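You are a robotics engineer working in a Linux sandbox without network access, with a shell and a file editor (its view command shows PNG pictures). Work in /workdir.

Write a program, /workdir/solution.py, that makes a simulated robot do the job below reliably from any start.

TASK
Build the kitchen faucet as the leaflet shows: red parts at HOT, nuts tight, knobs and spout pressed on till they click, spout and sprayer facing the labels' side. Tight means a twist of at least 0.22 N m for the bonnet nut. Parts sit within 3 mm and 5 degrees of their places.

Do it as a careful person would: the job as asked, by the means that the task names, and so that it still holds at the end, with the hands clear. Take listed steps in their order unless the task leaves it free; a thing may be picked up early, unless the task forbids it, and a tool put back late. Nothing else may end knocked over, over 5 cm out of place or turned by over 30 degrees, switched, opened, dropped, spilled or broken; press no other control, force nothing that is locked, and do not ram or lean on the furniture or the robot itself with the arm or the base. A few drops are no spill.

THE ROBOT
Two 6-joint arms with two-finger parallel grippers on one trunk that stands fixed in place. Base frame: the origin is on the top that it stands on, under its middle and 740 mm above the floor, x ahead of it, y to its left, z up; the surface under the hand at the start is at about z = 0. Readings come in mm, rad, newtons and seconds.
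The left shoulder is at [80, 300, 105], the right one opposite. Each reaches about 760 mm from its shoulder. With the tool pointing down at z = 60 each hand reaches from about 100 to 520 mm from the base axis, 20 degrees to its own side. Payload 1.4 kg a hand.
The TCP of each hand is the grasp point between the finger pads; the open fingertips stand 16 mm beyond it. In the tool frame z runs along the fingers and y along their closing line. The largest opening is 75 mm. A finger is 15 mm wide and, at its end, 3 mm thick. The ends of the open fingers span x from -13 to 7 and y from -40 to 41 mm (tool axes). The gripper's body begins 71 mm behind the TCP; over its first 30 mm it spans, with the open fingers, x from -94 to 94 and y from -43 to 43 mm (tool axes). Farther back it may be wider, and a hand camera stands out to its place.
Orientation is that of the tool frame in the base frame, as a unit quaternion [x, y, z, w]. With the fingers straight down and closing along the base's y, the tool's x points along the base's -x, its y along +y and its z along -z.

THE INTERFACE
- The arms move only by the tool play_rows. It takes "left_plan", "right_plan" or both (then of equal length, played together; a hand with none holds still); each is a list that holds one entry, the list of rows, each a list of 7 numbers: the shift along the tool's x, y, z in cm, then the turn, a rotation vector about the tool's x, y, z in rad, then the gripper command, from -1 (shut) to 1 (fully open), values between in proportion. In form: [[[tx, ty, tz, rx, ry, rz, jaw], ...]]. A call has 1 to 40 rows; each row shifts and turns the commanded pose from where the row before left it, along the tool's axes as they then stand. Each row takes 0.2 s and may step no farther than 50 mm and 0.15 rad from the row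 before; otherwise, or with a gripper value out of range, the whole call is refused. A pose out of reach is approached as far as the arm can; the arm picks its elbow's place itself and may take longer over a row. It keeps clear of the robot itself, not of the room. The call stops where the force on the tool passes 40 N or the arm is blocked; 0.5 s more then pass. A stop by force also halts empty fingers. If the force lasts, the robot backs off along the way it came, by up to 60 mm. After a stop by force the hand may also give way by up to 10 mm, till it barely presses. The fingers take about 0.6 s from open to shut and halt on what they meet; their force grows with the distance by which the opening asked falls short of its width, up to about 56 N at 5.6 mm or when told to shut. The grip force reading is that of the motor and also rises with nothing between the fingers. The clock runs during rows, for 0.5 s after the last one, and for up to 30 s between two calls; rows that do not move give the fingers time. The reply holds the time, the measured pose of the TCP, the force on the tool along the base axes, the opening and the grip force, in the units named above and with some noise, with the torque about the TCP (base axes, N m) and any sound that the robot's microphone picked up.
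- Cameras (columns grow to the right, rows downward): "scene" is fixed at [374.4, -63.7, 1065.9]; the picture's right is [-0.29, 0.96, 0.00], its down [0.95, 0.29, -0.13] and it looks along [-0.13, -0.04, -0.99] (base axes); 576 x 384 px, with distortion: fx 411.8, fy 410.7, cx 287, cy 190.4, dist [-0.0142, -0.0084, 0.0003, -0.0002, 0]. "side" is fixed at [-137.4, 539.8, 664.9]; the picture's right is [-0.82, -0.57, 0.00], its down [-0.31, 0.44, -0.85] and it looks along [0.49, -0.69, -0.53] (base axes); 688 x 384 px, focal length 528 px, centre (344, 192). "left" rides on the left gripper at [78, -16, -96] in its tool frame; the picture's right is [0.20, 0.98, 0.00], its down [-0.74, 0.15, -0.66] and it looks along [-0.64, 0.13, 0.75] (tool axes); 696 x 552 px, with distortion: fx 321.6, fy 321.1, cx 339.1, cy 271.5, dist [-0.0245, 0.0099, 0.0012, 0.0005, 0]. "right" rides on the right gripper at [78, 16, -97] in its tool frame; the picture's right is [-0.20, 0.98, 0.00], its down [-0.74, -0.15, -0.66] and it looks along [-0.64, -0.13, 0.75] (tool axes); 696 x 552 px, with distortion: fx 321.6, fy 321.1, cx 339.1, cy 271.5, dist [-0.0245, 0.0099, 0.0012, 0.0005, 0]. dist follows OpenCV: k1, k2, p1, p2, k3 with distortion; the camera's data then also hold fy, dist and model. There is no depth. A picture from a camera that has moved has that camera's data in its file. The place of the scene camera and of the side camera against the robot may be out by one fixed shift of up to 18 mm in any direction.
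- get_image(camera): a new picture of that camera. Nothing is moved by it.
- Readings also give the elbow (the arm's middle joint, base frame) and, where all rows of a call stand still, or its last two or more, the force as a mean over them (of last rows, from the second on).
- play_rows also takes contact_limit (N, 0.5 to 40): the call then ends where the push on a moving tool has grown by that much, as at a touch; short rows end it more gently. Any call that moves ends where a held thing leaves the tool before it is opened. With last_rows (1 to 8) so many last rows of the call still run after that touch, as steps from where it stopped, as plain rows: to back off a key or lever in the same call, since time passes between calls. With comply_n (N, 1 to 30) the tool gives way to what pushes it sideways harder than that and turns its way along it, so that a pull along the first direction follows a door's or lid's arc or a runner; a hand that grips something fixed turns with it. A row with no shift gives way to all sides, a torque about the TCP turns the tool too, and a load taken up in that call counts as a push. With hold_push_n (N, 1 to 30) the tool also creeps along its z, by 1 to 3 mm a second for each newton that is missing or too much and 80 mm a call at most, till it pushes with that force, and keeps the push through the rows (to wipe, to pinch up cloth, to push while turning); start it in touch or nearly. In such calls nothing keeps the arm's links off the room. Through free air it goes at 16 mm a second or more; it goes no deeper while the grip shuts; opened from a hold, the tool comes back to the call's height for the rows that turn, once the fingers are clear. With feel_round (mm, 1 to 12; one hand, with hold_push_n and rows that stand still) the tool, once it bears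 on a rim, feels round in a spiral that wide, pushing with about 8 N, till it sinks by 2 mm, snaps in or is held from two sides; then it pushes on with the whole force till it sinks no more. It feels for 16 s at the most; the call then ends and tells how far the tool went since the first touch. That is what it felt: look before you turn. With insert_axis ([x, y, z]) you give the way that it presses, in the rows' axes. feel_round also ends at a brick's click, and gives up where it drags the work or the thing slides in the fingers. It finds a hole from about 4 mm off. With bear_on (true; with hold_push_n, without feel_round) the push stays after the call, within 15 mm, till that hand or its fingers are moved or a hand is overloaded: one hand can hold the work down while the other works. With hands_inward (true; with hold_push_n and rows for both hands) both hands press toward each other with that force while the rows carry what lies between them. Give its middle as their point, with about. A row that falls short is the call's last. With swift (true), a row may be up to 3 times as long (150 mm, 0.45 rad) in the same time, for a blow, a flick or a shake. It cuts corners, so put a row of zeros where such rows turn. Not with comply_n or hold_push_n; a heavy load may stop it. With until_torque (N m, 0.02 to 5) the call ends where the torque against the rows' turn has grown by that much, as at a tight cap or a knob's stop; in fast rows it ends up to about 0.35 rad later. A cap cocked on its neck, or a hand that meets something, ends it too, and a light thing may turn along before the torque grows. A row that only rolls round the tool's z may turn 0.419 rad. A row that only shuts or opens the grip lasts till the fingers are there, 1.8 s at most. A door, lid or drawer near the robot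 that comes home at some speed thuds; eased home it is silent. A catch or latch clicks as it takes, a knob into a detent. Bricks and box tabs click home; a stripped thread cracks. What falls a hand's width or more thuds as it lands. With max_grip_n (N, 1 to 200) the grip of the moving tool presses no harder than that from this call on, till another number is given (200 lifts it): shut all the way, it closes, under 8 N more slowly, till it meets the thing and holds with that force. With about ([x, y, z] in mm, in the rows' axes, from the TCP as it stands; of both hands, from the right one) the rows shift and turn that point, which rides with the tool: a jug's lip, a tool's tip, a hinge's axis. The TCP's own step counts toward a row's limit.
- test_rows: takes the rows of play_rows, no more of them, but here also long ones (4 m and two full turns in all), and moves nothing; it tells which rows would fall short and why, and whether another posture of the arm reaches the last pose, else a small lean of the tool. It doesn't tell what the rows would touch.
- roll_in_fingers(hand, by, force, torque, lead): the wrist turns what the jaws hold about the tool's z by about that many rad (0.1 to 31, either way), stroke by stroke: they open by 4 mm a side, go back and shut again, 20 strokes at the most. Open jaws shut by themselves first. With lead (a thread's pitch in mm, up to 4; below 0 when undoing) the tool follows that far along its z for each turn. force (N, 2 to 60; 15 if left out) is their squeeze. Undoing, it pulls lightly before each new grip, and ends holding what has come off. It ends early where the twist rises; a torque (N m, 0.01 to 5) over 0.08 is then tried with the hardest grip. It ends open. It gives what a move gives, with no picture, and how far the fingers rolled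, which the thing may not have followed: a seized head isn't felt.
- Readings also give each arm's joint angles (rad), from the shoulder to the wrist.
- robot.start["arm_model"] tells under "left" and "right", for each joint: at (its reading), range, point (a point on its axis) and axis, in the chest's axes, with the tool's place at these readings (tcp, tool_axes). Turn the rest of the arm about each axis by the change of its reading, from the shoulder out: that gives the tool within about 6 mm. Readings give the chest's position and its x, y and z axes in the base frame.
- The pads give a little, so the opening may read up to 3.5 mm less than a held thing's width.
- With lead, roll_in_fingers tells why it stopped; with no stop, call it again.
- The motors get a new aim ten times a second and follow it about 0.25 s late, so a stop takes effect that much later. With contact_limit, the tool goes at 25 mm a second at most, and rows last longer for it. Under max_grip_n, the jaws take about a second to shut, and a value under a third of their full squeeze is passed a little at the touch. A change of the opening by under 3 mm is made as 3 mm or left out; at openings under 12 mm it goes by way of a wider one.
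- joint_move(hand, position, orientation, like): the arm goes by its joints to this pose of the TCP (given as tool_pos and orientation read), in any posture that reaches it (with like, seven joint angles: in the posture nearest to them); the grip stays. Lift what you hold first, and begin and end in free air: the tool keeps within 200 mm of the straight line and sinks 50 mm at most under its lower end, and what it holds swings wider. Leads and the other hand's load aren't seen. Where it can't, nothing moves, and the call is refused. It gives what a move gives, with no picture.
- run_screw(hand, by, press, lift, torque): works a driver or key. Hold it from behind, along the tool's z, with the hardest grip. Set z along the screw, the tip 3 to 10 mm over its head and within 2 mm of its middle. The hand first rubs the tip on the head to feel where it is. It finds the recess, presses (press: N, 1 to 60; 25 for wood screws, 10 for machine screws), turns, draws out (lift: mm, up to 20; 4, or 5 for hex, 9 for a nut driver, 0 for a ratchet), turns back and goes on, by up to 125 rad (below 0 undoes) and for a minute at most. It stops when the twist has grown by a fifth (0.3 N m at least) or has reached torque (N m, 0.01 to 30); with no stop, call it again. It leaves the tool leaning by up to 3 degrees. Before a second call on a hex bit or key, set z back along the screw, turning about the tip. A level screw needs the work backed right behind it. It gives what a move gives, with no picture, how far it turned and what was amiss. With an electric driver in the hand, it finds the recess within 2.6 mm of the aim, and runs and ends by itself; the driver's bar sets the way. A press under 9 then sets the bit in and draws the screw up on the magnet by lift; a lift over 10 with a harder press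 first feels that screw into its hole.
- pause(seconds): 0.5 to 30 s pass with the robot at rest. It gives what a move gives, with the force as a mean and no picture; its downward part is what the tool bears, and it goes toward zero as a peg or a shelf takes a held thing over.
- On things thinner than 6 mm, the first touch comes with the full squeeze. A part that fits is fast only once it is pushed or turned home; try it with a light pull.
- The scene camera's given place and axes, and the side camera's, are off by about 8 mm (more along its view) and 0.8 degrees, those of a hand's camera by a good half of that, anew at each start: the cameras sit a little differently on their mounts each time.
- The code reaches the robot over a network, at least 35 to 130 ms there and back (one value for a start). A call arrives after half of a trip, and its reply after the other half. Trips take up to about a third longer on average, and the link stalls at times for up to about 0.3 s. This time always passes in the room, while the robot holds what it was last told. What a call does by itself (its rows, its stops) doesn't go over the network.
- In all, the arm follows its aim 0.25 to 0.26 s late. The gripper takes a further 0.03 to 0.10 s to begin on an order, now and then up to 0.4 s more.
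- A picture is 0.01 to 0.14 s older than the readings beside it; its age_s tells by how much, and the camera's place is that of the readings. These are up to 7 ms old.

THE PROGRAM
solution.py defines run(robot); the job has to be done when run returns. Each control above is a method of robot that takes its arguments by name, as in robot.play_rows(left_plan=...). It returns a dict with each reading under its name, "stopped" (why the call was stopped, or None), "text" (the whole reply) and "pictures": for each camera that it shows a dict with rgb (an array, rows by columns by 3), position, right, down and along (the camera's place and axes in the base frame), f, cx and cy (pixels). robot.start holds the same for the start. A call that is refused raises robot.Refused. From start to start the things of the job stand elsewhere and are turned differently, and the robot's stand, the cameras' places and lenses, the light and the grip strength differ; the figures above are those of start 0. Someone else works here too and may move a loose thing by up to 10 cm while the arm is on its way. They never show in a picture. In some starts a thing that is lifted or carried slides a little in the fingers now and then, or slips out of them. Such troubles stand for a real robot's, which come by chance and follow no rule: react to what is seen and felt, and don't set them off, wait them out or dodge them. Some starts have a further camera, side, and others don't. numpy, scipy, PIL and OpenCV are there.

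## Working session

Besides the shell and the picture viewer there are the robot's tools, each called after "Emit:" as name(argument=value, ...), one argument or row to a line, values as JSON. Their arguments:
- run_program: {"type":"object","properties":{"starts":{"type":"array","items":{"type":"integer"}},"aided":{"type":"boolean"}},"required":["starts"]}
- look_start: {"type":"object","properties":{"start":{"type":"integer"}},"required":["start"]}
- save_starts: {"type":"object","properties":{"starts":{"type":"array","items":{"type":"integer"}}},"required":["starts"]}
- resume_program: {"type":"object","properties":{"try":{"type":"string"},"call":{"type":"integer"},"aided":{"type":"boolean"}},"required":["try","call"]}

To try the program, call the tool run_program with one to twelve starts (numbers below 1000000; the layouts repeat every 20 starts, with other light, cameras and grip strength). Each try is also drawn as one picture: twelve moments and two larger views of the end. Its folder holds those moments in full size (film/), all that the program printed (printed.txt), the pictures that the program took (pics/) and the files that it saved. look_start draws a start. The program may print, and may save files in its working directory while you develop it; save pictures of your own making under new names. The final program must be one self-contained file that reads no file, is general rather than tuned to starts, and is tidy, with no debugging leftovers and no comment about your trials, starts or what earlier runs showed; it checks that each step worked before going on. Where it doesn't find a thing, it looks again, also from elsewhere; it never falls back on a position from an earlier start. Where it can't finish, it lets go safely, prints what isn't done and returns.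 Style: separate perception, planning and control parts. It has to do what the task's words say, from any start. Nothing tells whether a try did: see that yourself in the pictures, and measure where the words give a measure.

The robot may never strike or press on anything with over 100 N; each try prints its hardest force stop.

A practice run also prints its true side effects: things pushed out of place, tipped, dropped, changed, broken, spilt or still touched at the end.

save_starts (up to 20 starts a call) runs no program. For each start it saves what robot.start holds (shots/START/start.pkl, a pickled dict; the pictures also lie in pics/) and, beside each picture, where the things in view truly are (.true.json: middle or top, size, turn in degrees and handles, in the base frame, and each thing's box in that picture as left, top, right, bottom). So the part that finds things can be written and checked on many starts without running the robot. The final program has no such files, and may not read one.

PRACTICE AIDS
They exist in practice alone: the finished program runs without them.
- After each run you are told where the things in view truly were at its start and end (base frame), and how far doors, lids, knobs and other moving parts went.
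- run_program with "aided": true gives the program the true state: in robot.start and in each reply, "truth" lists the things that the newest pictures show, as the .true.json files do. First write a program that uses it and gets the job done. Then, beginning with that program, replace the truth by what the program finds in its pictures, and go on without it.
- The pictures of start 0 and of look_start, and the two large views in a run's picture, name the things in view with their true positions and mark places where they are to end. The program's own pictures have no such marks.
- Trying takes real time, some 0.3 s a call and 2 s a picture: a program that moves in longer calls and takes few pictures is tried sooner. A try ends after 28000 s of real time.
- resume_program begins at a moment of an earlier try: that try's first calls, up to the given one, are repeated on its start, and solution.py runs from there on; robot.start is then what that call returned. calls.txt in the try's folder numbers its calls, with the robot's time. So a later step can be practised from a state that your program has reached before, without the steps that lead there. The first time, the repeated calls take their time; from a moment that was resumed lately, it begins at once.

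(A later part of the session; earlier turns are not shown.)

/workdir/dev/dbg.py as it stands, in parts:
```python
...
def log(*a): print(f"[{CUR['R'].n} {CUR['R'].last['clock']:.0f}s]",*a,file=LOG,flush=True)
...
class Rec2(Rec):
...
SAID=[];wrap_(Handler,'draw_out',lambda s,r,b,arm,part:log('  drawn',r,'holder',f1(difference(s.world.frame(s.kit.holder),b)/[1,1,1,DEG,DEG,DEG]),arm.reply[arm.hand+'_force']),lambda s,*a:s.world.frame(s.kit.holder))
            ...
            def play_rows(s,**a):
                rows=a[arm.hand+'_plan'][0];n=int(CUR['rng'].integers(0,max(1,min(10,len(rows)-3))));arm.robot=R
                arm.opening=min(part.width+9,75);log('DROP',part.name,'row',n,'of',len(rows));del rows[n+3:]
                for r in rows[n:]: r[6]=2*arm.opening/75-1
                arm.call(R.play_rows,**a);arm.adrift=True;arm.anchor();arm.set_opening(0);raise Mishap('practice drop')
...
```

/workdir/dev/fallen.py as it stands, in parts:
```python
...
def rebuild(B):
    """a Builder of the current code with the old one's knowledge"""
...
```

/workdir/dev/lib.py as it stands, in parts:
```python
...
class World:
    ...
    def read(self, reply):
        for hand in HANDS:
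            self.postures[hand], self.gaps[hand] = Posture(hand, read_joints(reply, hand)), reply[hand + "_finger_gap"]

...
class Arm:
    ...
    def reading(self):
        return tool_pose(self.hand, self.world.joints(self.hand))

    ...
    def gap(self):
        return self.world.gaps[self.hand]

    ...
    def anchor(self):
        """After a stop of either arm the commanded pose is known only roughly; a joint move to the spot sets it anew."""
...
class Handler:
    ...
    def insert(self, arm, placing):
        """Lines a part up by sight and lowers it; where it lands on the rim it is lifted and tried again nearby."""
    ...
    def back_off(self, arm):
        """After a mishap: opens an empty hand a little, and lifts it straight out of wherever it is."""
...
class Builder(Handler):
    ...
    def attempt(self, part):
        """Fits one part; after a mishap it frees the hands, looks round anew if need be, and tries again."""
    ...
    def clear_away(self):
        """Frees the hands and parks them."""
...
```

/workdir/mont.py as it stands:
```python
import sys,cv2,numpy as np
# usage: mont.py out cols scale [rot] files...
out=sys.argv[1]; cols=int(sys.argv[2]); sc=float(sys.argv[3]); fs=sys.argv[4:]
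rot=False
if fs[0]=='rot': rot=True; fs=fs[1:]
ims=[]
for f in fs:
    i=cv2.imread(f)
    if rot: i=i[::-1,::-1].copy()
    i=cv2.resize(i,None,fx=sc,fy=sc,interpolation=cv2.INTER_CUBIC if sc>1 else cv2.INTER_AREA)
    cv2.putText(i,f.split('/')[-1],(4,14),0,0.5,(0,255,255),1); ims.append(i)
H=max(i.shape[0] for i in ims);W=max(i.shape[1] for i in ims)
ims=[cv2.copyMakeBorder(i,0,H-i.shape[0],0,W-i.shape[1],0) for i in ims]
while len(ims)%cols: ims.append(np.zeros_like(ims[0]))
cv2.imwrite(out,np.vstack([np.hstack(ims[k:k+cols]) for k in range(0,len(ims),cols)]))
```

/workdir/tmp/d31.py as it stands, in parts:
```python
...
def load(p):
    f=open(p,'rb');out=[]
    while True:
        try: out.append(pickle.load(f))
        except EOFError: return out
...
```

Emit:
run_program(
  starts=[756,757,758,761,763,773],
)

```text
start 756: the program ran to its end; ended at 1132 s after 587 calls; force stops 0; side effects: none; picture: runs/048_start756/film.png
truly, at the start (base frame, mm): deck plate middle [269.0, -14.0, 13.0], turned -85.0 degrees; red cartridge middle [487.0, 204.0, 27.0], turned 49.0 degrees; blue cartridge middle [469.0, -78.0, 27.0], turned 135.0 degrees; spout ring middle [138.0, -119.0, 8.0], turned -131.0 degrees; side sprayer middle [353.0, -392.0, 60.0], turned -104.0 degrees; bonnet nut middle [148.0, 104.0, 6.0], turned 104.0 degrees; red knob middle [427.0, 138.0, 19.0], turned -155.0 degrees; bonnet nut middle [140.0, 169.0, 6.0], turned 5.0 degrees; blue knob middle [459.0, 260.0, 19.0], turned 0.0 degrees; spout middle [433.0, -233.0, 101.0], turned -178.0 degrees; parts holder middle [380.0, -295.0, 15.0], turned -88.0 degrees; panel cover middle [345.0, 395.0, 30.0], turned -180.0 degrees; cover rest middle [345.0, 395.0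, 9.0], turned -90.0 degrees; faucet leaflet middle [614.0, -75.0, 133.0], turned -90.0 degrees; panel leaflet middle [614.0, 670.0, 133.0], turned -90.0 degrees
truly, at the end (base frame, mm): deck plate middle [375.0, -46.0, 58.0], turned -90.0 degrees; red cartridge middle [375.0, 57.0, 80.0], turned 88.0 degrees; blue cartridge middle [375.0, -146.0, 80.0], turned 87.0 degrees; spout ring middle [375.0, -45.0, 78.0], turned 123.0 degrees; side sprayer middle [369.0, -217.0, 89.0], turned -91.0 degrees; bonnet nut middle [375.0, -147.0, 77.0], turned -156.0 degrees; red knob middle [375.0, 57.0, 107.0], turned -95.0 degrees; bonnet nut middle [375.0, 57.0, 77.0], turned 88.0 degrees; blue knob middle [375.0, -146.0, 107.0], turned -90.0 degrees; spout middle [316.0, -46.0, 149.0], turned -89.0 degrees; panel cover middle [345.0, 395.0, 30.0], turned -180.0 degrees
The faucet is built.

start 757: the program ran to its end; ended at 1093 s after 629 calls; force stops 0; side effects: none; picture: runs/048_start757/film.png
truly, at the start (base frame, mm): deck plate middle [239.0, -55.0, 13.0], turned -83.0 degrees; red cartridge middle [436.0, -156.0, 27.0], turned 39.0 degrees; blue cartridge middle [289.0, 164.0, 27.0], turned -165.0 degrees; spout ring middle [106.0, -60.0, 8.0], turned -143.0 degrees; side sprayer middle [245.0, -402.0, 60.0], turned 75.0 degrees; bonnet nut middle [142.0, 80.0, 6.0], turned -174.0 degrees; red knob middle [424.0, 111.0, 19.0], turned 96.0 degrees; bonnet nut middle [273.0, 220.0, 6.0], turned -133.0 degrees; blue knob middle [465.0, 206.0, 19.0], turned 87.0 degrees; spout middle [365.0, -303.0, 100.0], turned -158.0 degrees; panel cover middle [345.0, 345.0, 30.0], turned -180.0 degrees; cover rest middle [345.0, 345.0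, 9.0], turned -90.0 degrees; parts holder middle [337.0, -380.0, 15.0], turned -68.0 degrees; faucet leaflet middle [593.0, -51.0, 133.0], turned -88.0 degrees; panel leaflet middle [614.0, 620.0, 133.0], turned -90.0 degrees
truly, at the end (base frame, mm): deck plate middle [375.0, -96.0, 58.0], turned -90.0 degrees; blue cartridge middle [375.0, -197.0, 80.0], turned 88.0 degrees; spout ring middle [375.0, -95.0, 78.0], turned 172.0 degrees; side sprayer middle [369.0, -267.0, 89.0], turned -90.0 degrees; bonnet nut middle [375.0, -197.0, 77.0], turned -118.0 degrees; red knob middle [375.0, 7.0, 107.0], turned 50.0 degrees; bonnet nut middle [375.0, 7.0, 77.0], turned 88.0 degrees; blue knob middle [375.0, -197.0, 107.0], turned 25.0 degrees; spout middle [316.0, -95.0, 149.0], turned -90.0 degrees; panel cover middle [345.0, 345.0, 30.0], turned -180.0 degrees; cover rest middle [345.0, 345.0, 9.0], turned -90.0 degrees
The faucet is built.

start 758: the program ran to its end; ended at 1118 s after 598 calls; force stops 0; side effects: none; picture: runs/048_start758/film.png
truly, at the start (base frame, mm): deck plate middle [243.0, -18.0, 13.0], turned -93.0 degrees; red cartridge middle [135.0, -16.0, 27.0], turned 85.0 degrees; blue cartridge middle [464.0, 169.0, 27.0], turned 87.0 degrees; spout ring middle [223.0, -268.0, 8.0], turned -79.0 degrees; side sprayer middle [305.0, -335.0, 60.0], turned 50.0 degrees; bonnet nut middle [164.0, 101.0, 6.0], turned -128.0 degrees; red knob middle [397.0, 141.0, 19.0], turned 57.0 degrees; bonnet nut middle [214.0, 184.0, 6.0], turned -17.0 degrees; blue knob middle [408.0, 258.0, 19.0], turned 153.0 degrees; spout middle [468.0, -297.0, 101.0], turned 168.0 degrees; panel cover middle [345.0, 395.0, 30.0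], turned -180.0 degrees; cover rest middle [345.0, 395.0, 9.0], turned -90.0 degrees; parts holder middle [402.0, -345.0, 15.0], turned -102.0 degrees; faucet leaflet middle [614.0, -75.0, 133.0], turned -90.0 degrees; panel leaflet middle [614.0, 670.0, 133.0], turned -90.0 degrees
truly, at the end (base frame, mm): deck plate middle [375.0, -46.0, 58.0], turned -90.0 degrees; red cartridge middle [375.0, 56.0, 80.0], turned -93.0 degrees; blue cartridge middle [375.0, -146.0, 80.0], turned 88.0 degrees; spout ring middle [374.0, -45.0, 78.0], turned -49.0 degrees; side sprayer middle [370.0, -217.0, 89.0], turned -91.0 degrees; bonnet nut middle [375.0, -147.0, 77.0], turned 135.0 degrees; red knob middle [375.0, 56.0, 107.0], turned 116.0 degrees; bonnet nut middle [375.0, 57.0, 77.0], turned -81.0 degrees; blue knob middle [375.0, -146.0, 107.0], turned 48.0 degrees; spout middle [316.0, -47.0, 149.0], turned -88.0 degrees; panel cover middle [345.0, 395.0, 30.0], turned -180.0 degrees; cover rest middle [345.0, 395.0, 9.0], turned -90.0 degrees
The faucet is built.

start 761: the program ran to its end; ended at 1105 s after 599 calls; force stops 0; side effects: none; picture: runs/048_start761/film.png
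truly, at the start (base frame, mm): deck plate middle [294.0, -220.0, 13.0], turned -97.0 degrees; red cartridge middle [228.0, -32.0, 27.0], turned -85.0 degrees; blue cartridge middle [173.0, 104.0, 27.0], turned -179.0 degrees; spout ring middle [247.0, -477.0, 8.0], turned 165.0 degrees; side sprayer middle [167.0, -465.0, 60.0], turned 69.0 degrees; bonnet nut middle [192.0, -113.0, 6.0], turned 23.0 degrees; red knob middle [450.0, -18.0, 19.0], turned 15.0 degrees; bonnet nut middle [169.0, -44.0, 6.0], turned 59.0 degrees; blue knob middle [529.0, 84.0, 19.0], turned -4.0 degrees; spout middle [422.0, -382.0, 101.0], turned -161.0 degrees; panel cover middle [345.0, 245.0, 30.0], turned -180.0 degrees; cover rest middle [345.0, 245.0, 9.0], turned -90.0 degrees; faucet leaflet middle [606.0, -306.0, 133.0], turned -90.0 degrees; parts holder middle [390.0, -458.0, 15.0], turned -71.0 degrees; panel leaflet middle [614.0, 520.0, 133.0], turned -90.0 degrees
truly, at the end (base frame, mm): deck plate middle [374.0, -195.0, 58.0], turned -90.0 degrees; red cartridge middle [375.0, -94.0, 80.0], turned -92.0 degrees; blue cartridge middle [375.0, -297.0, 80.0], turned 88.0 degrees; spout ring middle [375.0, -195.0, 78.0], turned -165.0 degrees; side sprayer middle [370.0, -367.0, 89.0], turned -88.0 degrees; bonnet nut middle [375.0, -93.0, 77.0], turned -60.0 degrees; red knob middle [375.0, -94.0, 107.0], turned 29.0 degrees; bonnet nut middle [375.0, -297.0, 77.0], turned -126.0 degrees; blue knob middle [375.0, -297.0, 107.0], turned -79.0 degrees; spout middle [316.0, -195.0, 149.0], turned -90.0 degrees; parts holder middle [390.0, -458.0, 15.0], turned -71.0 degrees
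bonnet nut: the bonnet nut is not where it was
The faucet is built.

start 763: the program ran to its end; ended at 1552 s after 773 calls; force stops 0; side effects: none; picture: runs/048_start763/film.png
truly, at the start (base frame, mm): deck plate middle [183.0, -95.0, 13.0], turned -136.0 degrees; red cartridge middle [355.0, 224.0, 27.0], turned 99.0 degrees; blue cartridge middle [210.0, 213.0, 27.0], turned -21.0 degrees; spout ring middle [195.0, -291.0, 8.0], turned 132.0 degrees; side sprayer middle [289.0, -357.0, 60.0], turned 148.0 degrees; bonnet nut middle [274.0, 262.0, 6.0], turned 23.0 degrees; red knob middle [316.0, 120.0, 19.0], turned 88.0 degrees; bonnet nut middle [191.0, 156.0, 6.0], turned -161.0 degrees; blue knob middle [440.0, 251.0, 19.0], turned 20.0 degrees; spout middle [387.0, -250.0, 100.0], turned -178.0 degrees; parts holder middle [334.0, -313.0, 15.0], turned -88.0 degrees; panel cover middle [295.0, 395.0, 30.0], turned -180.0 degrees; cover rest middle [295.0, 395.0, 9.0], turned -90.0 degrees; faucet leaflet middle [564.0, -47.0, 133.0], turned -90.0 degrees; panel leaflet middle [564.0, 670.0, 133.0], turned -90.0 degrees
truly, at the end (base frame, mm): deck plate middle [325.0, -44.0, 58.0], turned -90.0 degrees; red cartridge middle [325.0, 56.0, 80.0], turned 90.0 degrees; blue cartridge middle [325.0, -146.0, 80.0], turned -93.0 degrees; spout ring middle [325.0, -45.0, 78.0], turned 26.0 degrees; side sprayer middle [319.0, -217.0, 89.0], turned -90.0 degrees; bonnet nut middle [325.0, 57.0, 77.0], turned -104.0 degrees; red knob middle [325.0, 56.0, 107.0], turned 176.0 degrees; bonnet nut middle [325.0, -147.0, 77.0], turned -130.0 degrees; blue knob middle [325.0, -146.0, 107.0], turned -96.0 degrees; spout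 middle [266.0, -45.0, 149.0], turned -90.0 degrees; panel cover middle [295.0, 395.0, 30.0], turned -180.0 degrees; cover rest middle [295.0, 395.0, 9.0], turned -90.0 degrees
deck plate: the deck plate is stuck, or slid in the fingers
blue knob: the blue knob is stuck, or slid in the fingers
spout: stopped in row 3 (right hand): the held thing left the tool; the commanded pose is now the measured one
The faucet is built.

start 773: the program ran to its end; ended at 1213 s after 681 calls; force stops 0; side effects: none; picture: runs/048_start773/film.png
truly, at the start (base frame, mm): deck plate middle [162.0, -111.0, 13.0], turned 75.0 degrees; red cartridge middle [420.0, -16.0, 27.0], turned 169.0 degrees; blue cartridge middle [78.0, 52.0, 27.0], turned 8.0 degrees; spout ring middle [175.0, -294.0, 8.0], turned 78.0 degrees; side sprayer middle [338.0, -497.0, 60.0], turned 112.0 degrees; bonnet nut middle [197.0, 79.0, 6.0], turned -71.0 degrees; red knob middle [397.0, 55.0, 19.0], turned 148.0 degrees; bonnet nut middle [133.0, 152.0, 6.0], turned -9.0 degrees; blue knob middle [283.0, 151.0, 19.0], turned -145.0 degrees; spout middle [363.0, -332.0, 101.0], turned -160.0 degrees; panel cover middle [295.0, 295.0, 30.0], turned -180.0 degrees; cover rest middle [295.0, 295.0, 9.0], turned -90.0 degrees; parts holder middle [332.0, -408.0, 15.0], turned -70.0 degrees; faucet leaflet middle [568.0, -135.0, 133.0], turned -90.0 degrees; panel leaflet middle [564.0, 570.0, 133.0], turned -90.0 degrees
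truly, at the end (base frame, mm): deck plate middle [324.0, -146.0, 58.0], turned 90.0 degrees; red cartridge middle [325.0, -44.0, 80.0], turned 87.0 degrees; blue cartridge middle [325.0, -246.0, 80.0], turned -93.0 degrees; spout ring middle [325.0, -145.0, 78.0], turned -147.0 degrees; side sprayer middle [320.0, -317.0, 89.0], turned -90.0 degrees; bonnet nut middle [325.0, -247.0, 77.0], turned 132.0 degrees; red knob middle [325.0, -44.0, 107.0], turned 133.0 degrees; bonnet nut middle [325.0, -43.0, 77.0], turned -73.0 degrees; blue knob middle [325.0, -246.0, 107.0], turned 95.0 degrees; spout middle [266.0, -146.0, 149.0], turned -89.0 degrees; parts holder middle [333.0, -404.0, 15.0], turned -72.0 degrees; panel cover middle [295.0, 295.0, 30.0], turned -180.0 degrees
bonnet nut: there is no free way
The faucet is built.
```

```bash
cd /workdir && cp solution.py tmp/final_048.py
cat > solution.py <<'E'
import sys; sys.path.insert(0,'/workdir/dev')
from dbg import *
def run(robot):
    s=robot.start;print('gap',s['right_finger_gap'],s['right_finger_force'],s['text'][-300:])
    robot.get_image(camera='right');robot.get_image(camera='scene')
    R=np.array(Rotation.from_quat(s['right_orientation']).as_matrix());up=R.T@[0,0,.7]
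    for k in range(4):
        r=robot.play_rows(right_plan=[[[*map(float,up),0,0,0,2*39/75-1]]]);print(r['right_finger_gap'],r['right_force'],r['stopped'])
        robot.get_image(camera='right')
E
```

```text
(no output)
```

View /workdir/runs/048_start763/film.png

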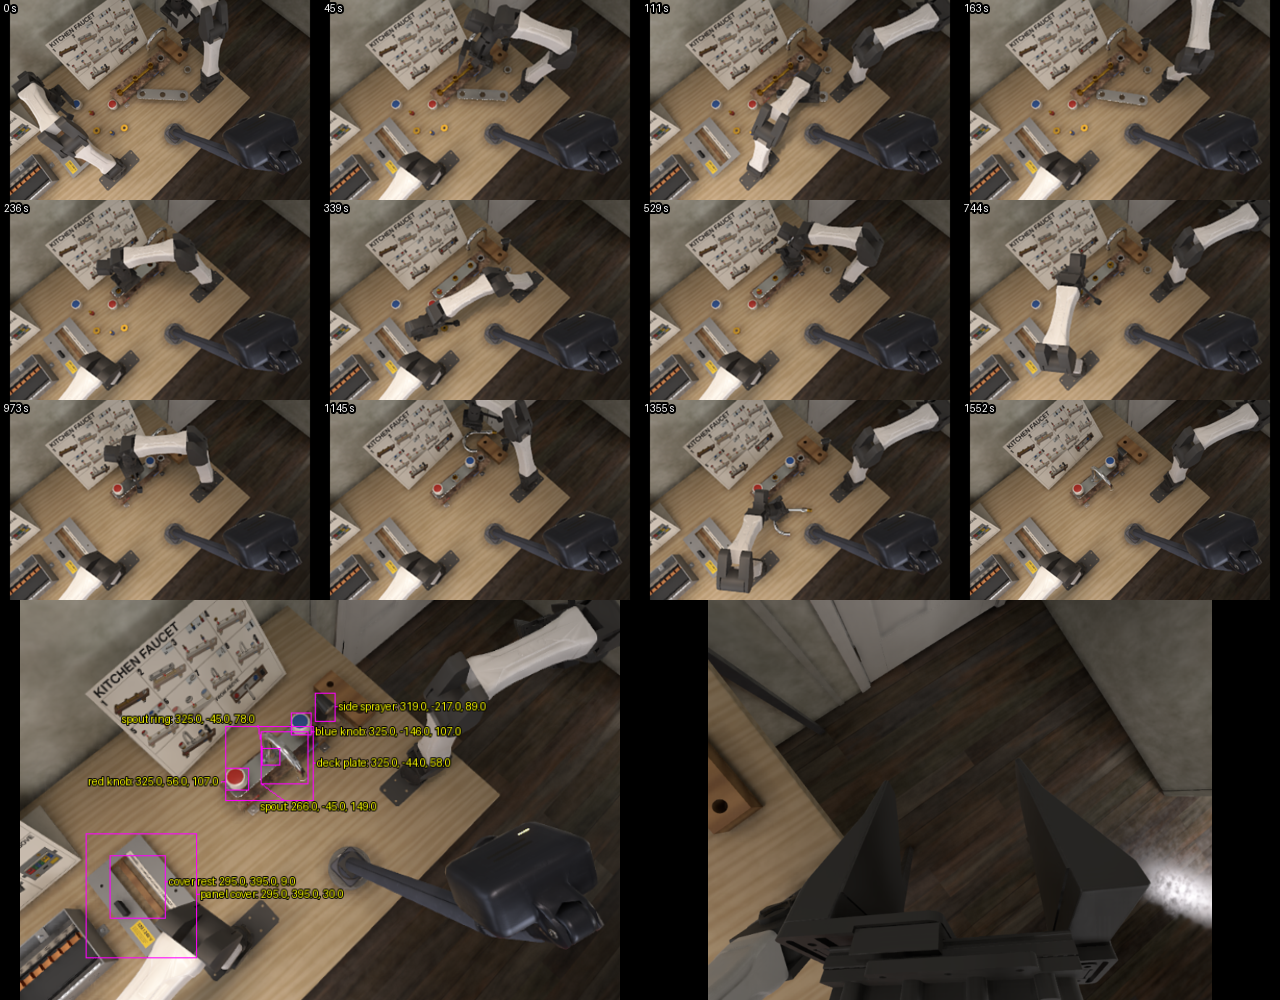

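Emit:
resume_program(
  try="047_start653",
  call=641,
)

```text
start 653: the program ran to its end; ended at 1207 s after 10 calls; force stops 0; side effects: none; picture: runs/049_start653/film.png
truly, at the start (base frame, mm): deck plate middle [162.0, -111.0, 13.0], turned 75.0 degrees; red cartridge middle [420.0, -16.0, 27.0], turned 169.0 degrees; blue cartridge middle [78.0, 52.0, 27.0], turned 8.0 degrees; spout ring middle [175.0, -294.0, 8.0], turned 78.0 degrees; side sprayer middle [338.0, -497.0, 60.0], turned 112.0 degrees; bonnet nut middle [197.0, 79.0, 6.0], turned -71.0 degrees; red knob middle [397.0, 55.0, 19.0], turned 148.0 degrees; bonnet nut middle [133.0, 152.0, 6.0], turned -9.0 degrees; blue knob middle [283.0, 151.0, 19.0], turned -145.0 degrees; spout middle [363.0, -332.0, 101.0], turned -160.0 degrees; panel cover middle [295.0, 295.0, 30.0], turned -180.0 degrees; cover rest middle [295.0, 295.0, 9.0], turned -90.0 degrees; parts holder middle [332.0, -408.0, 15.0], turned -70.0 degrees; faucet leaflet middle [568.0, -135.0, 133.0], turned -90.0 degrees; panel leaflet middle [564.0, 570.0, 133.0], turned -90.0 degrees
truly, at the end (base frame, mm): deck plate middle [325.0, -145.0, 58.0], turned 90.0 degrees; red cartridge middle [325.0, -44.0, 80.0], turned 88.0 degrees; blue cartridge middle [325.0, -246.0, 80.0], turned 87.0 degrees; spout ring middle [325.0, -145.0, 78.0], turned -147.0 degrees; side sprayer middle [401.0, -268.0, 38.0], turned 3.0 degrees; bonnet nut middle [325.0, -247.0, 77.0], turned -105.0 degrees; red knob middle [325.0, -44.0, 107.0], turned 104.0 degrees; bonnet nut middle [325.0, -43.0, 77.0], turned 5.0 degrees; blue knob middle [325.0, -246.0, 107.0], turned 94.0 degrees; spout middle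 [266.0, -146.0, 149.0], turned -89.0 degrees; parts holder middle [332.0, -405.0, 15.0], turned -72.0 degrees; faucet leaflet middle [569.0, -134.0, 133.0], turned -90.0 degrees; panel cover middle [295.0, 295.0, 30.0], turned -180.0 degrees
gap 39.1 0.0 ap: 39.1
right_finger_force: 0.0
right_joint angles: [-0.052, -0.021, 0.0, 1.82, 1.169, 1.578, -0.11]
right_elbow: [74.0, -301.0, 369.1]
right joints allow a turn about the tool's z of: [2.269, -2.094]
chest position: [-0.0, 0.2, 105.1]
chest axes: [[1.0, 0.0, 0.0], [0.0, 1.0, 0.0], [0.0, 0.0, 1.0]]
39.1 [-1.1, -0.4, -1.0] None
39.1 [-1.1, -0.6, -0.9] None
39.1 [-2.1, 0.1, -1.4] None
39.1 [-1.3, -0.8, -1.2] None
```

```bash
cd /workdir && ls runs/049_start653/pics | head -20; ls runs/049_start653/film runs/047_start653/film; python3 mont.py tmp/a.png 2 1.0 $(ls runs/049_start653/pics/*right.png | head -2) $(ls runs/049_start653/pics/*scene.png | tail -1) $(ls runs/049_start653/pics/*right.png | tail -1)
```

```text
694_right.json
694_right.png
695_scene.json
695_scene.png
697_right.json
697_right.png
699_right.json
699_right.png
701_right.json
701_right.png
703_right.json
703_right.png
runs/047_start653/film:
00_0s.png
01_46s.png
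02_101s.png
03_160s.png
04_229s.png
05_286s.png
06_409s.png
07_509s.png
08_712s.png
09_984s.png
10_1092s.png
11_1213s.png

runs/049_start653/film:
00_0s.png
01_46s.png
02_101s.png
03_160s.png
04_229s.png
05_286s.png
06_409s.png
07_509s.png
08_712s.png
09_984s.png
10_1092s.png
11_1207s.png
```

View /workdir/tmp/a.png

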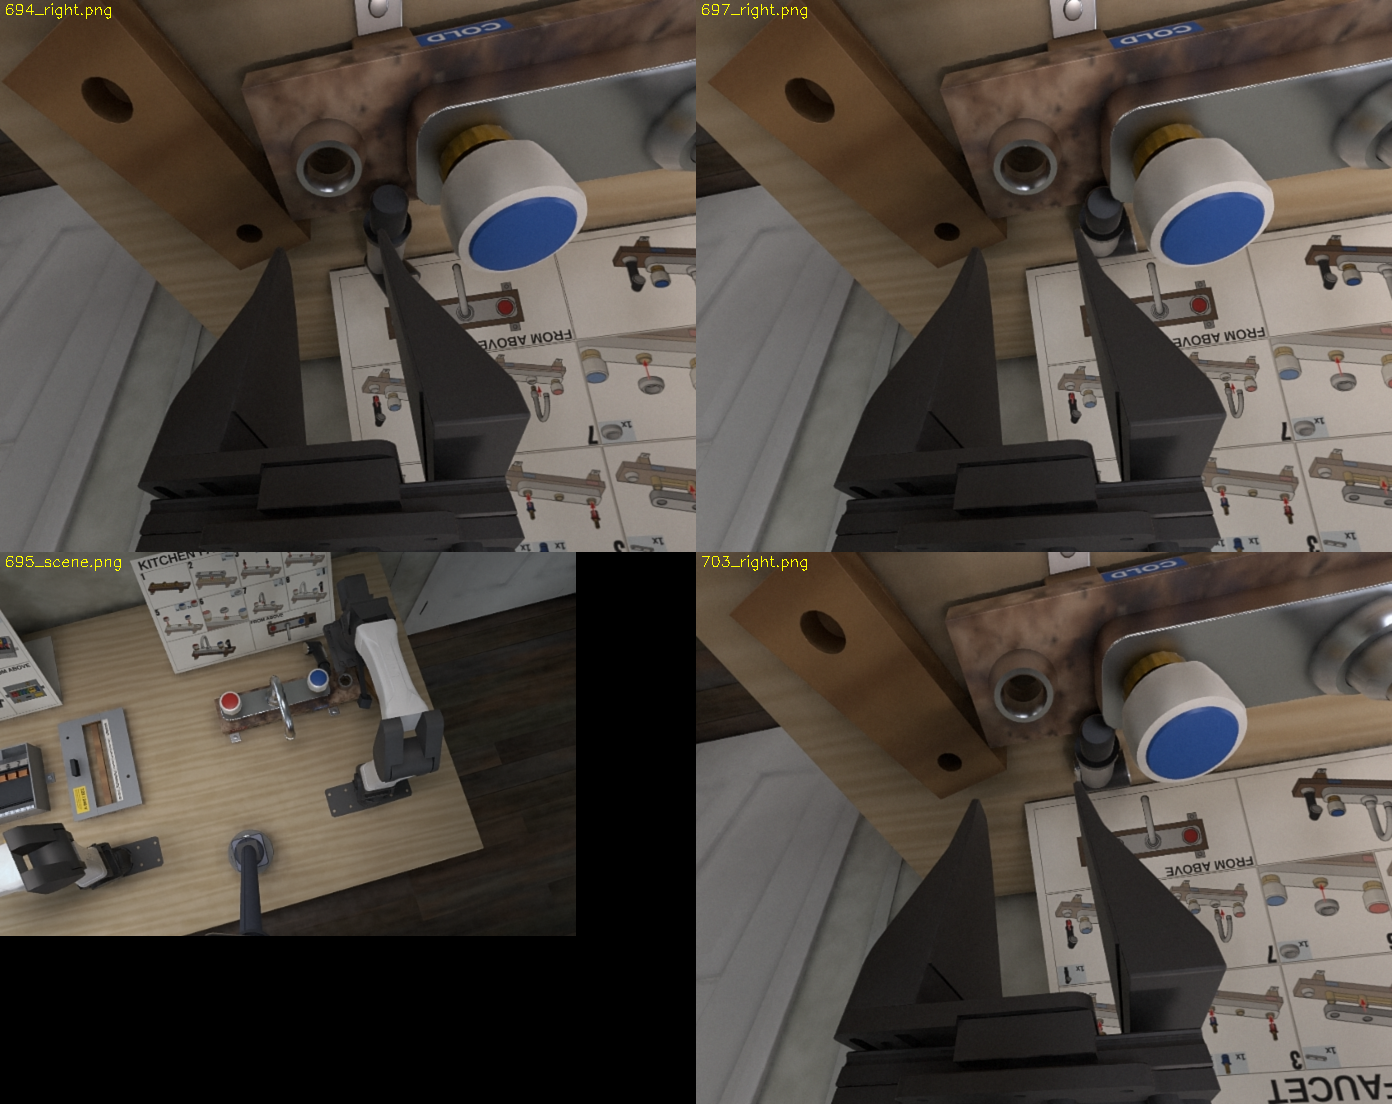

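```bash
cd /workdir && cat > solution.py <<'E'
import sys; sys.path.insert(0,'/workdir/dev')
from dbg import *
def run(robot):
    from fallen import rebuild
    n,i0,B=pickle.load(open('/workdir/runs/047_start653/ck17.pkl','rb'));R=CUR['R']=Rec2(robot,641);B=rebuild(B)
    B.world.read(robot.start);B.faced.add(B.kit.spout)
    for a in B.arms.values():
        a.robot=R;a.command,a.adrift,a.reply,a.opening,a.trim=a.reading(),True,robot.start,max(a.gap(),10),np.zeros(6)
    B.arms['right'].anchor();B.back_off(B.arms['right'])
    for p in (B.kit.sprayer,B.kit.spout,B.kit.sprayer):
        log('STEP',p.name);print(B.attempt(p))
    B.clear_away();print(SAID)
E
```

```text
(no output)
```

Emit:
resume_program(
  try="047_start653",
  call=641,
)

```text
start 653: the program ran to its end; ended at 1662 s after 177 calls; force stops 0; side effects: none; picture: runs/050_start653/film.png
truly, at the start (base frame, mm): deck plate middle [162.0, -111.0, 13.0], turned 75.0 degrees; red cartridge middle [420.0, -16.0, 27.0], turned 169.0 degrees; blue cartridge middle [78.0, 52.0, 27.0], turned 8.0 degrees; spout ring middle [175.0, -294.0, 8.0], turned 78.0 degrees; side sprayer middle [338.0, -497.0, 60.0], turned 112.0 degrees; bonnet nut middle [197.0, 79.0, 6.0], turned -71.0 degrees; red knob middle [397.0, 55.0, 19.0], turned 148.0 degrees; bonnet nut middle [133.0, 152.0, 6.0], turned -9.0 degrees; blue knob middle [283.0, 151.0, 19.0], turned -145.0 degrees; spout middle [363.0, -332.0, 101.0], turned -160.0 degrees; panel cover middle [295.0, 295.0, 30.0], turned -180.0 degrees; cover rest middle [295.0, 295.0, 9.0], turned -90.0 degrees; parts holder middle [332.0, -408.0, 15.0], turned -70.0 degrees; faucet leaflet middle [568.0, -135.0, 133.0], turned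 -90.0 degrees; panel leaflet middle [564.0, 570.0, 133.0], turned -90.0 degrees
truly, at the end (base frame, mm): deck plate middle [325.0, -145.0, 58.0], turned 90.0 degrees; spout ring middle [325.0, -145.0, 78.0], turned -147.0 degrees; side sprayer middle [319.0, -317.0, 89.0], turned -90.0 degrees; bonnet nut middle [325.0, -247.0, 77.0], turned -105.0 degrees; red knob middle [325.0, -44.0, 107.0], turned 104.0 degrees; bonnet nut middle [325.0, -43.0, 77.0], turned 5.0 degrees; blue knob middle [325.0, -246.0, 107.0], turned 94.0 degrees; spout middle [266.0, -146.0, 149.0], turned -89.0 degrees; parts holder middle [332.0, -405.0, 15.0], turned -72.0 degrees; panel cover middle [295.0, 295.0, 30.0], turned -180.0 degrees
True
True
True
[]
```

```bash
cd /workdir; grep -v -e route -e settled runs/050_start653/log.txt | cut -c1-190 | head -90
```

```text
[643 1207s]   bear 0 moved [0.0 0.0 0.0] [0.0 0.0 0.0] F [-0.4, 0.4, 1.2] T [-0.03, 0.02, 0.0]
[645 1209s] STEP side sprayer
[645 1209s]  STAGE confirm side sprayer
[647 1211s]    see r body 0.84/0.3 0.2mm 0.0d; deck plate 0.58/0.3 0.1mm 0.0d; blue knob 0.78/1.0 0.2mm 0.0d; bonnet nut 0.85/0.3 0.1mm 0.0d; spout 0.77/0.3 0.3mm 0.0d; side sprayer 0.19/0.8
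[649 1214s]    see r blue knob 0.69/1.0 0.4mm 0.1d; bonnet nut 0.63/0.1 0.1mm 0.0d; side sprayer 0.13/0.8 0.0mm 0.0d
[651 1218s]    see r body 0.81/0.6 0.6mm 0.1d; deck plate 0.58/0.4 0.0mm 0.0d; blue knob 0.67/1.0 0.0mm 0.0d; bonnet nut 0.88/0.5 0.0mm 0.0d; side sprayer 0.30/0.8 0.0mm 0.0d; holder 0.60/0.
[684 1272s]   find side sprayer 0.55 [400.8 -265.7 37.0] tilt 121 12s
[684 1272s] stock body [325.4 -142.8] -0 | holder [331.7 -402.9] 108 | side sprayer [350.6 -274.6] -87
[687 1297s]    see r blue knob 0.72/1.0 0.3mm 0.1d; holder 0.70/0.6 0.8mm 0.1d
[687 1297s]   find side sprayer 0.56 [400.9 -265.7 36.7] tilt 121 13s
[689 1316s]    see r body 0.77/0.4 1.0mm 0.1d; deck plate 0.55/0.5 0.1mm 0.0d; blue knob 0.75/1.0 0.1mm 0.1d; bonnet nut 0.90/0.3 0.0mm 0.0d; spout 0.68/0.3 0.3mm 0.2d
[689 1316s]   find side sprayer 0.55 [400.7 -266.3 36.8] tilt 121 15s
[689 1316s]   plan side sprayer -> body left inf 0s
[689 1316s]   plan side sprayer -> table right 10.4 0s
[689 1316s]   plan side sprayer -> table right 10.4 0s
[691 1350s]    see r blue knob 0.88/0.7 0.7mm 0.1d; holder 0.63/0.5 0.3mm 0.0d; side sprayer 0.61/0.9 0.2mm 0.4d; side sprayer 0.64/0.9 0.2mm 0.6d
[691 1350s]   plan side sprayer -> table right 10.3 0s
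[694 1352s]    see r blue knob 0.73/0.6 0.3mm 0.1d; holder 0.63/0.4 0.4mm 0.0d; side sprayer 0.63/0.7 0.1mm 0.3d; side sprayer 0.67/0.7 0.1mm 0.6d
[696 1357s]   felt [0.9 0.6 -0.2] [0.1 -0.2 0.2] F [0.5, -0.1, 1.3]
[696 1357s]  reached side sprayer right cost 10.3 pitch 1 head 5 lean 120 [-0.0 -4.9 43.1] goal None miss [0.9 0.6 -0.2]
[697 1358s]   gap 26.6 49.9
[697 1358s]   way_out [17.3 -10.0 0.0]
[699 1361s]   bear 0 moved [0.1 0.6 0.2] [-0.0 -0.1 0.1] F [-0.9, 0.3, -0.7] T [-0.05, -0.01, 0.02]
[701 1362s]    see r side sprayer 0.55/0.6 0.9mm 1.4d; side sprayer 0.55/0.6 1.1mm 1.4d; blue knob 0.73/0.4 0.6mm 0.1d; holder 0.63/0.4 0.8mm 0.1d
[703 1372s]    see r side sprayer 0.57/0.6 0.3mm 0.4d; side sprayer 0.60/0.6 4.3mm 1.6d
[706 1377s]   felt [1.2 0.8 1.5] [0.5 -0.1 -0.3] F [-0.7, -1.2, 0.8]
[706 1377s]   down side sprayer [345.8 62.2 16.6] tilt 90 is 90 pitch 30
[707 1378s]   bear 0 moved [-0.0 0.2 0.4] [0.0 -0.1 0.0] F [0.5, 0.9, 0.8] T [0.0, 0.07, -0.02]
[710 1380s]    see r side sprayer 0.56/0.9 3.7mm 1.1d; side sprayer 0.57/0.8 3.7mm 1.0d
[742 1434s]   find side sprayer 0.63 [302.5 102.4 16.3] tilt 90 14s
[742 1434s] stock body [325.3 -142.9] -0 | holder [331.5 -403.3] 108 | side sprayer [348.7 65.1] 46
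[745 1461s]    see l body 0.70/0.6 0.7mm 0.1d; deck plate 0.67/0.3 0.0mm 0.0d
[745 1461s]   find side sprayer 0.64 [302.3 102.6 16.3] tilt 90 14s
[751 1506s]    see r red knob 0.37/0.4 0.0mm 0.0d
[751 1506s]   find side sprayer 0.52 [302.1 102.0 16.1] tilt 90 15s
[751 1506s]   plan side sprayer -> body right 7.8 1s
[751 1506s]   plan side sprayer -> table left 7.5 2s
[751 1506s]   plan side sprayer -> body right 7.8 0s
[753 1540s]    see r body 0.78/0.5 0.7mm 0.1d; side sprayer 0.54/0.9 1.1mm 1.0d; side sprayer 0.54/0.9 1.1mm 1.0d
[753 1540s]   plan side sprayer -> body right 13.7 0s
[757 1545s]    see r body 0.87/0.4 0.3mm 0.1d; side sprayer 0.53/1.0 1.2mm 0.1d; side sprayer 0.52/1.0 0.8mm 0.4d
[760 1550s]   felt [0.3 0.7 2.6] [0.3 -0.2 0.2] F [-0.7, 0.1, 2.4]
[760 1550s]  reached side sprayer right cost 13.7 pitch 39 head -55 lean -54 [-1.2 -4.5 50.1] goal None miss [0.3 0.7 2.6]
[761 1551s]   gap 26.5 50.3
[763 1553s]    see r side sprayer 0.46/0.8 2.3mm 2.2d; side sprayer 0.46/0.8 2.9mm 3.7d; side sprayer 0.49/0.8 3.1mm 5.6d; body 0.73/0.5 0.9mm 0.2d
[765 1563s]    see r side sprayer 0.49/0.8 0.6mm 0.4d; side sprayer 0.52/0.8 0.7mm 1.7d; side sprayer 0.48/0.7 3.3mm 5.8d; body 0.73/0.4 1.5mm 0.2d; holder 0.46/0.5 0.4mm 0.1d
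[769 1569s]    see r side sprayer 0.49/0.8 0.1mm 0.6d; side sprayer 0.43/0.9 21.0mm 12.2d; side sprayer 0.42/0.9 18.0mm 10.5d; body 0.76/0.3 0.6mm 0.1d; blue knob 0.79/0.5 0.6mm 0.1d; spout 
[772 1574s]    see r side sprayer 0.49/0.8 0.1mm 0.5d; side sprayer 0.50/0.8 0.2mm 0.8d; side sprayer 0.52/0.8 0.2mm 0.9d; body 0.78/0.3 0.3mm 0.1d; blue knob 0.81/0.6 0.4mm 0.1d; spout ring
[774 1579s]   felt [-0.3 0.9 3.5] [0.8 0.0 -0.5] F [-1.3, -1.2, 3.0]
[775 1579s]    see r side sprayer 0.51/0.7 0.2mm 0.3d; side sprayer 0.51/0.8 0.2mm 0.5d; blue knob 0.69/0.7 0.3mm 0.0d; holder 0.54/0.4 0.5mm 0.3d
[775 1579s]   entered side sprayer [-0.2 1.7 1.3] -> [0.0 0.9 2.2]
[775 1579s]   down side sprayer [324.4 -314.9 29.7] tilt 0 is 1 pitch 54
[776 1582s]   bear 0 moved [-0.2 -0.3 0.5] [-0.1 -0.1 -0.2] F [-0.4, 0.4, -0.4] T [0.03, -0.05, -0.05]
[780 1585s]    see r body 0.83/0.4 0.4mm 0.1d; blue knob 0.70/1.0 0.3mm 0.0d; holder 0.60/0.6 0.5mm 0.2d; side sprayer 0.43/0.9 0.7mm 4.6d; side sprayer 0.50/0.8 1.1mm 4.9d
[782 1588s]  left side sprayer [0.6 -1.0 1.6 4.5]
[782 1588s]   accept True side sprayer [0.6 -1.0 1.6 4.5]
[782 1588s]  STAGE face side sprayer
[784 1594s]    see r deck plate 0.94/0.2 1.1mm 0.2d; blue knob 0.76/1.0 0.8mm 0.1d; holder 0.68/0.7 0.7mm 0.0d; side sprayer 0.62/0.8 0.4mm 5.7d; side sprayer 0.70/0.9 2.4mm 7.0d
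[787 1597s]    see r blue knob 0.74/1.0 0.3mm 0.1d; bonnet nut 0.86/0.2 0.0mm 0.0d; spout ring 0.49/0.4 0.1mm 0.0d; holder 0.70/0.8 0.2mm 0.1d; side sprayer 0.61/0.8 0.9mm 1.1d; side sprayer
[789 1601s]   felt [-0.6 0.6 -1.9] [-0.0 0.4 0.4] F [1.7, -0.4, 0.9]
[789 1601s]  reached side sprayer right cost 0.9 pitch 10 head -4 lean 10 [-0.6 0.0 99.5] goal 0.04271936535872545 miss [-0.6 0.6 -1.9]
[790 1602s]   gap 29.3 50.5
[792 1604s]   bear 0 moved [-0.0 -0.0 -0.0] [-0.1 0.0 -0.1] F [0.7, -0.3, 0.4] T [0.04, 0.0, 0.0]
[795 1606s]    see r blue knob 0.74/1.0 0.4mm 0.1d; bonnet nut 0.83/0.2 0.0mm 0.0d; spout ring 0.58/0.4 0.1mm 0.0d; holder 0.71/0.8 0.2mm 0.0d; side sprayer 0.67/0.8 0.6mm 0.3d; side sprayer
[796 1608s]  left side sprayer [0.5 -0.2 0.1 -1.4]
[796 1608s]   accept True side sprayer [0.5 -0.2 0.1 -1.4]
[798 1609s]    see r blue knob 0.79/1.0 1.0mm 0.2d; holder 0.68/0.7 0.3mm 0.1d; side sprayer 0.76/0.8 0.3mm 0.6d; side sprayer 0.73/0.9 2.0mm 0.1d
[801 1612s]    see r blue knob 0.76/1.0 0.6mm 0.1d; bonnet nut 0.79/0.2 0.0mm 0.0d; spout ring 0.62/0.3 0.1mm 0.0d; holder 0.70/0.8 0.2mm 0.0d; side sprayer 0.64/0.8 0.2mm 0.6d; side sprayer
[802 1614s]   felt [-0.2 0.4 0.0] [0.0 -0.1 0.2] F [0.6, 0.1, 1.3]
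[802 1614s]  reached side sprayer right cost 0.9 pitch 10 head -2 lean 10 [-0.6 0.0 99.5] goal 0.023395477694768463 miss [-0.2 0.4 0.0]
[803 1616s]   gap 29.2 50.3
[805 1617s]   bear 0 moved [0.0 -0.5 0.0] [0.0 -0.0 -0.2] F [0.0, -0.3, 0.4] T [0.0, -0.01, 0.0]
[808 1619s]    see r blue knob 0.76/1.0 0.4mm 0.1d; bonnet nut 0.73/0.2 0.0mm 0.0d; spout ring 0.60/0.4 0.1mm 0.0d; holder 0.70/0.8 0.2mm 0.0d; side sprayer 0.64/0.8 0.6mm 1.1d; side sprayer
[809 1621s]  left side sprayer [1.3 0.1 0.2 -0.1]
[809 1621s]   accept True side sprayer [1.3 0.1 0.2 -0.1]
[809 1621s]  STAGE face side sprayer
[809 1621s] STEP spout
[809 1621s]  STAGE confirm spout
[813 1638s]    see l spout 0.70/0.9 2.3mm 0.3d
[813 1638s]   accept True spout [0.1 0.8 0.1 1.1]
[813 1638s]  STAGE face spout
[813 1638s]  STAGE press spout
[813 1638s]  STAGE face spout
[813 1638s] STEP side sprayer
[813 1638s]  STAGE confirm side sprayer
[817 1654s]    see r body 0.78/0.3 0.5mm 0.1d; deck plate 0.70/0.3 0.2mm 0.1d; blue knob 0.76/1.0 0.1mm 0.0d; bonnet nut 0.88/0.3 0.0mm 0.0d; spout 0.76/0.3 0.4mm 0.1d; side sprayer 0.75/0.7
[817 1654s]   accept True side sprayer [0.2 -0.4 0.1 -0.3]
[817 1654s]  STAGE face side sprayer
[817 1654s]  STAGE face side sprayer
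```

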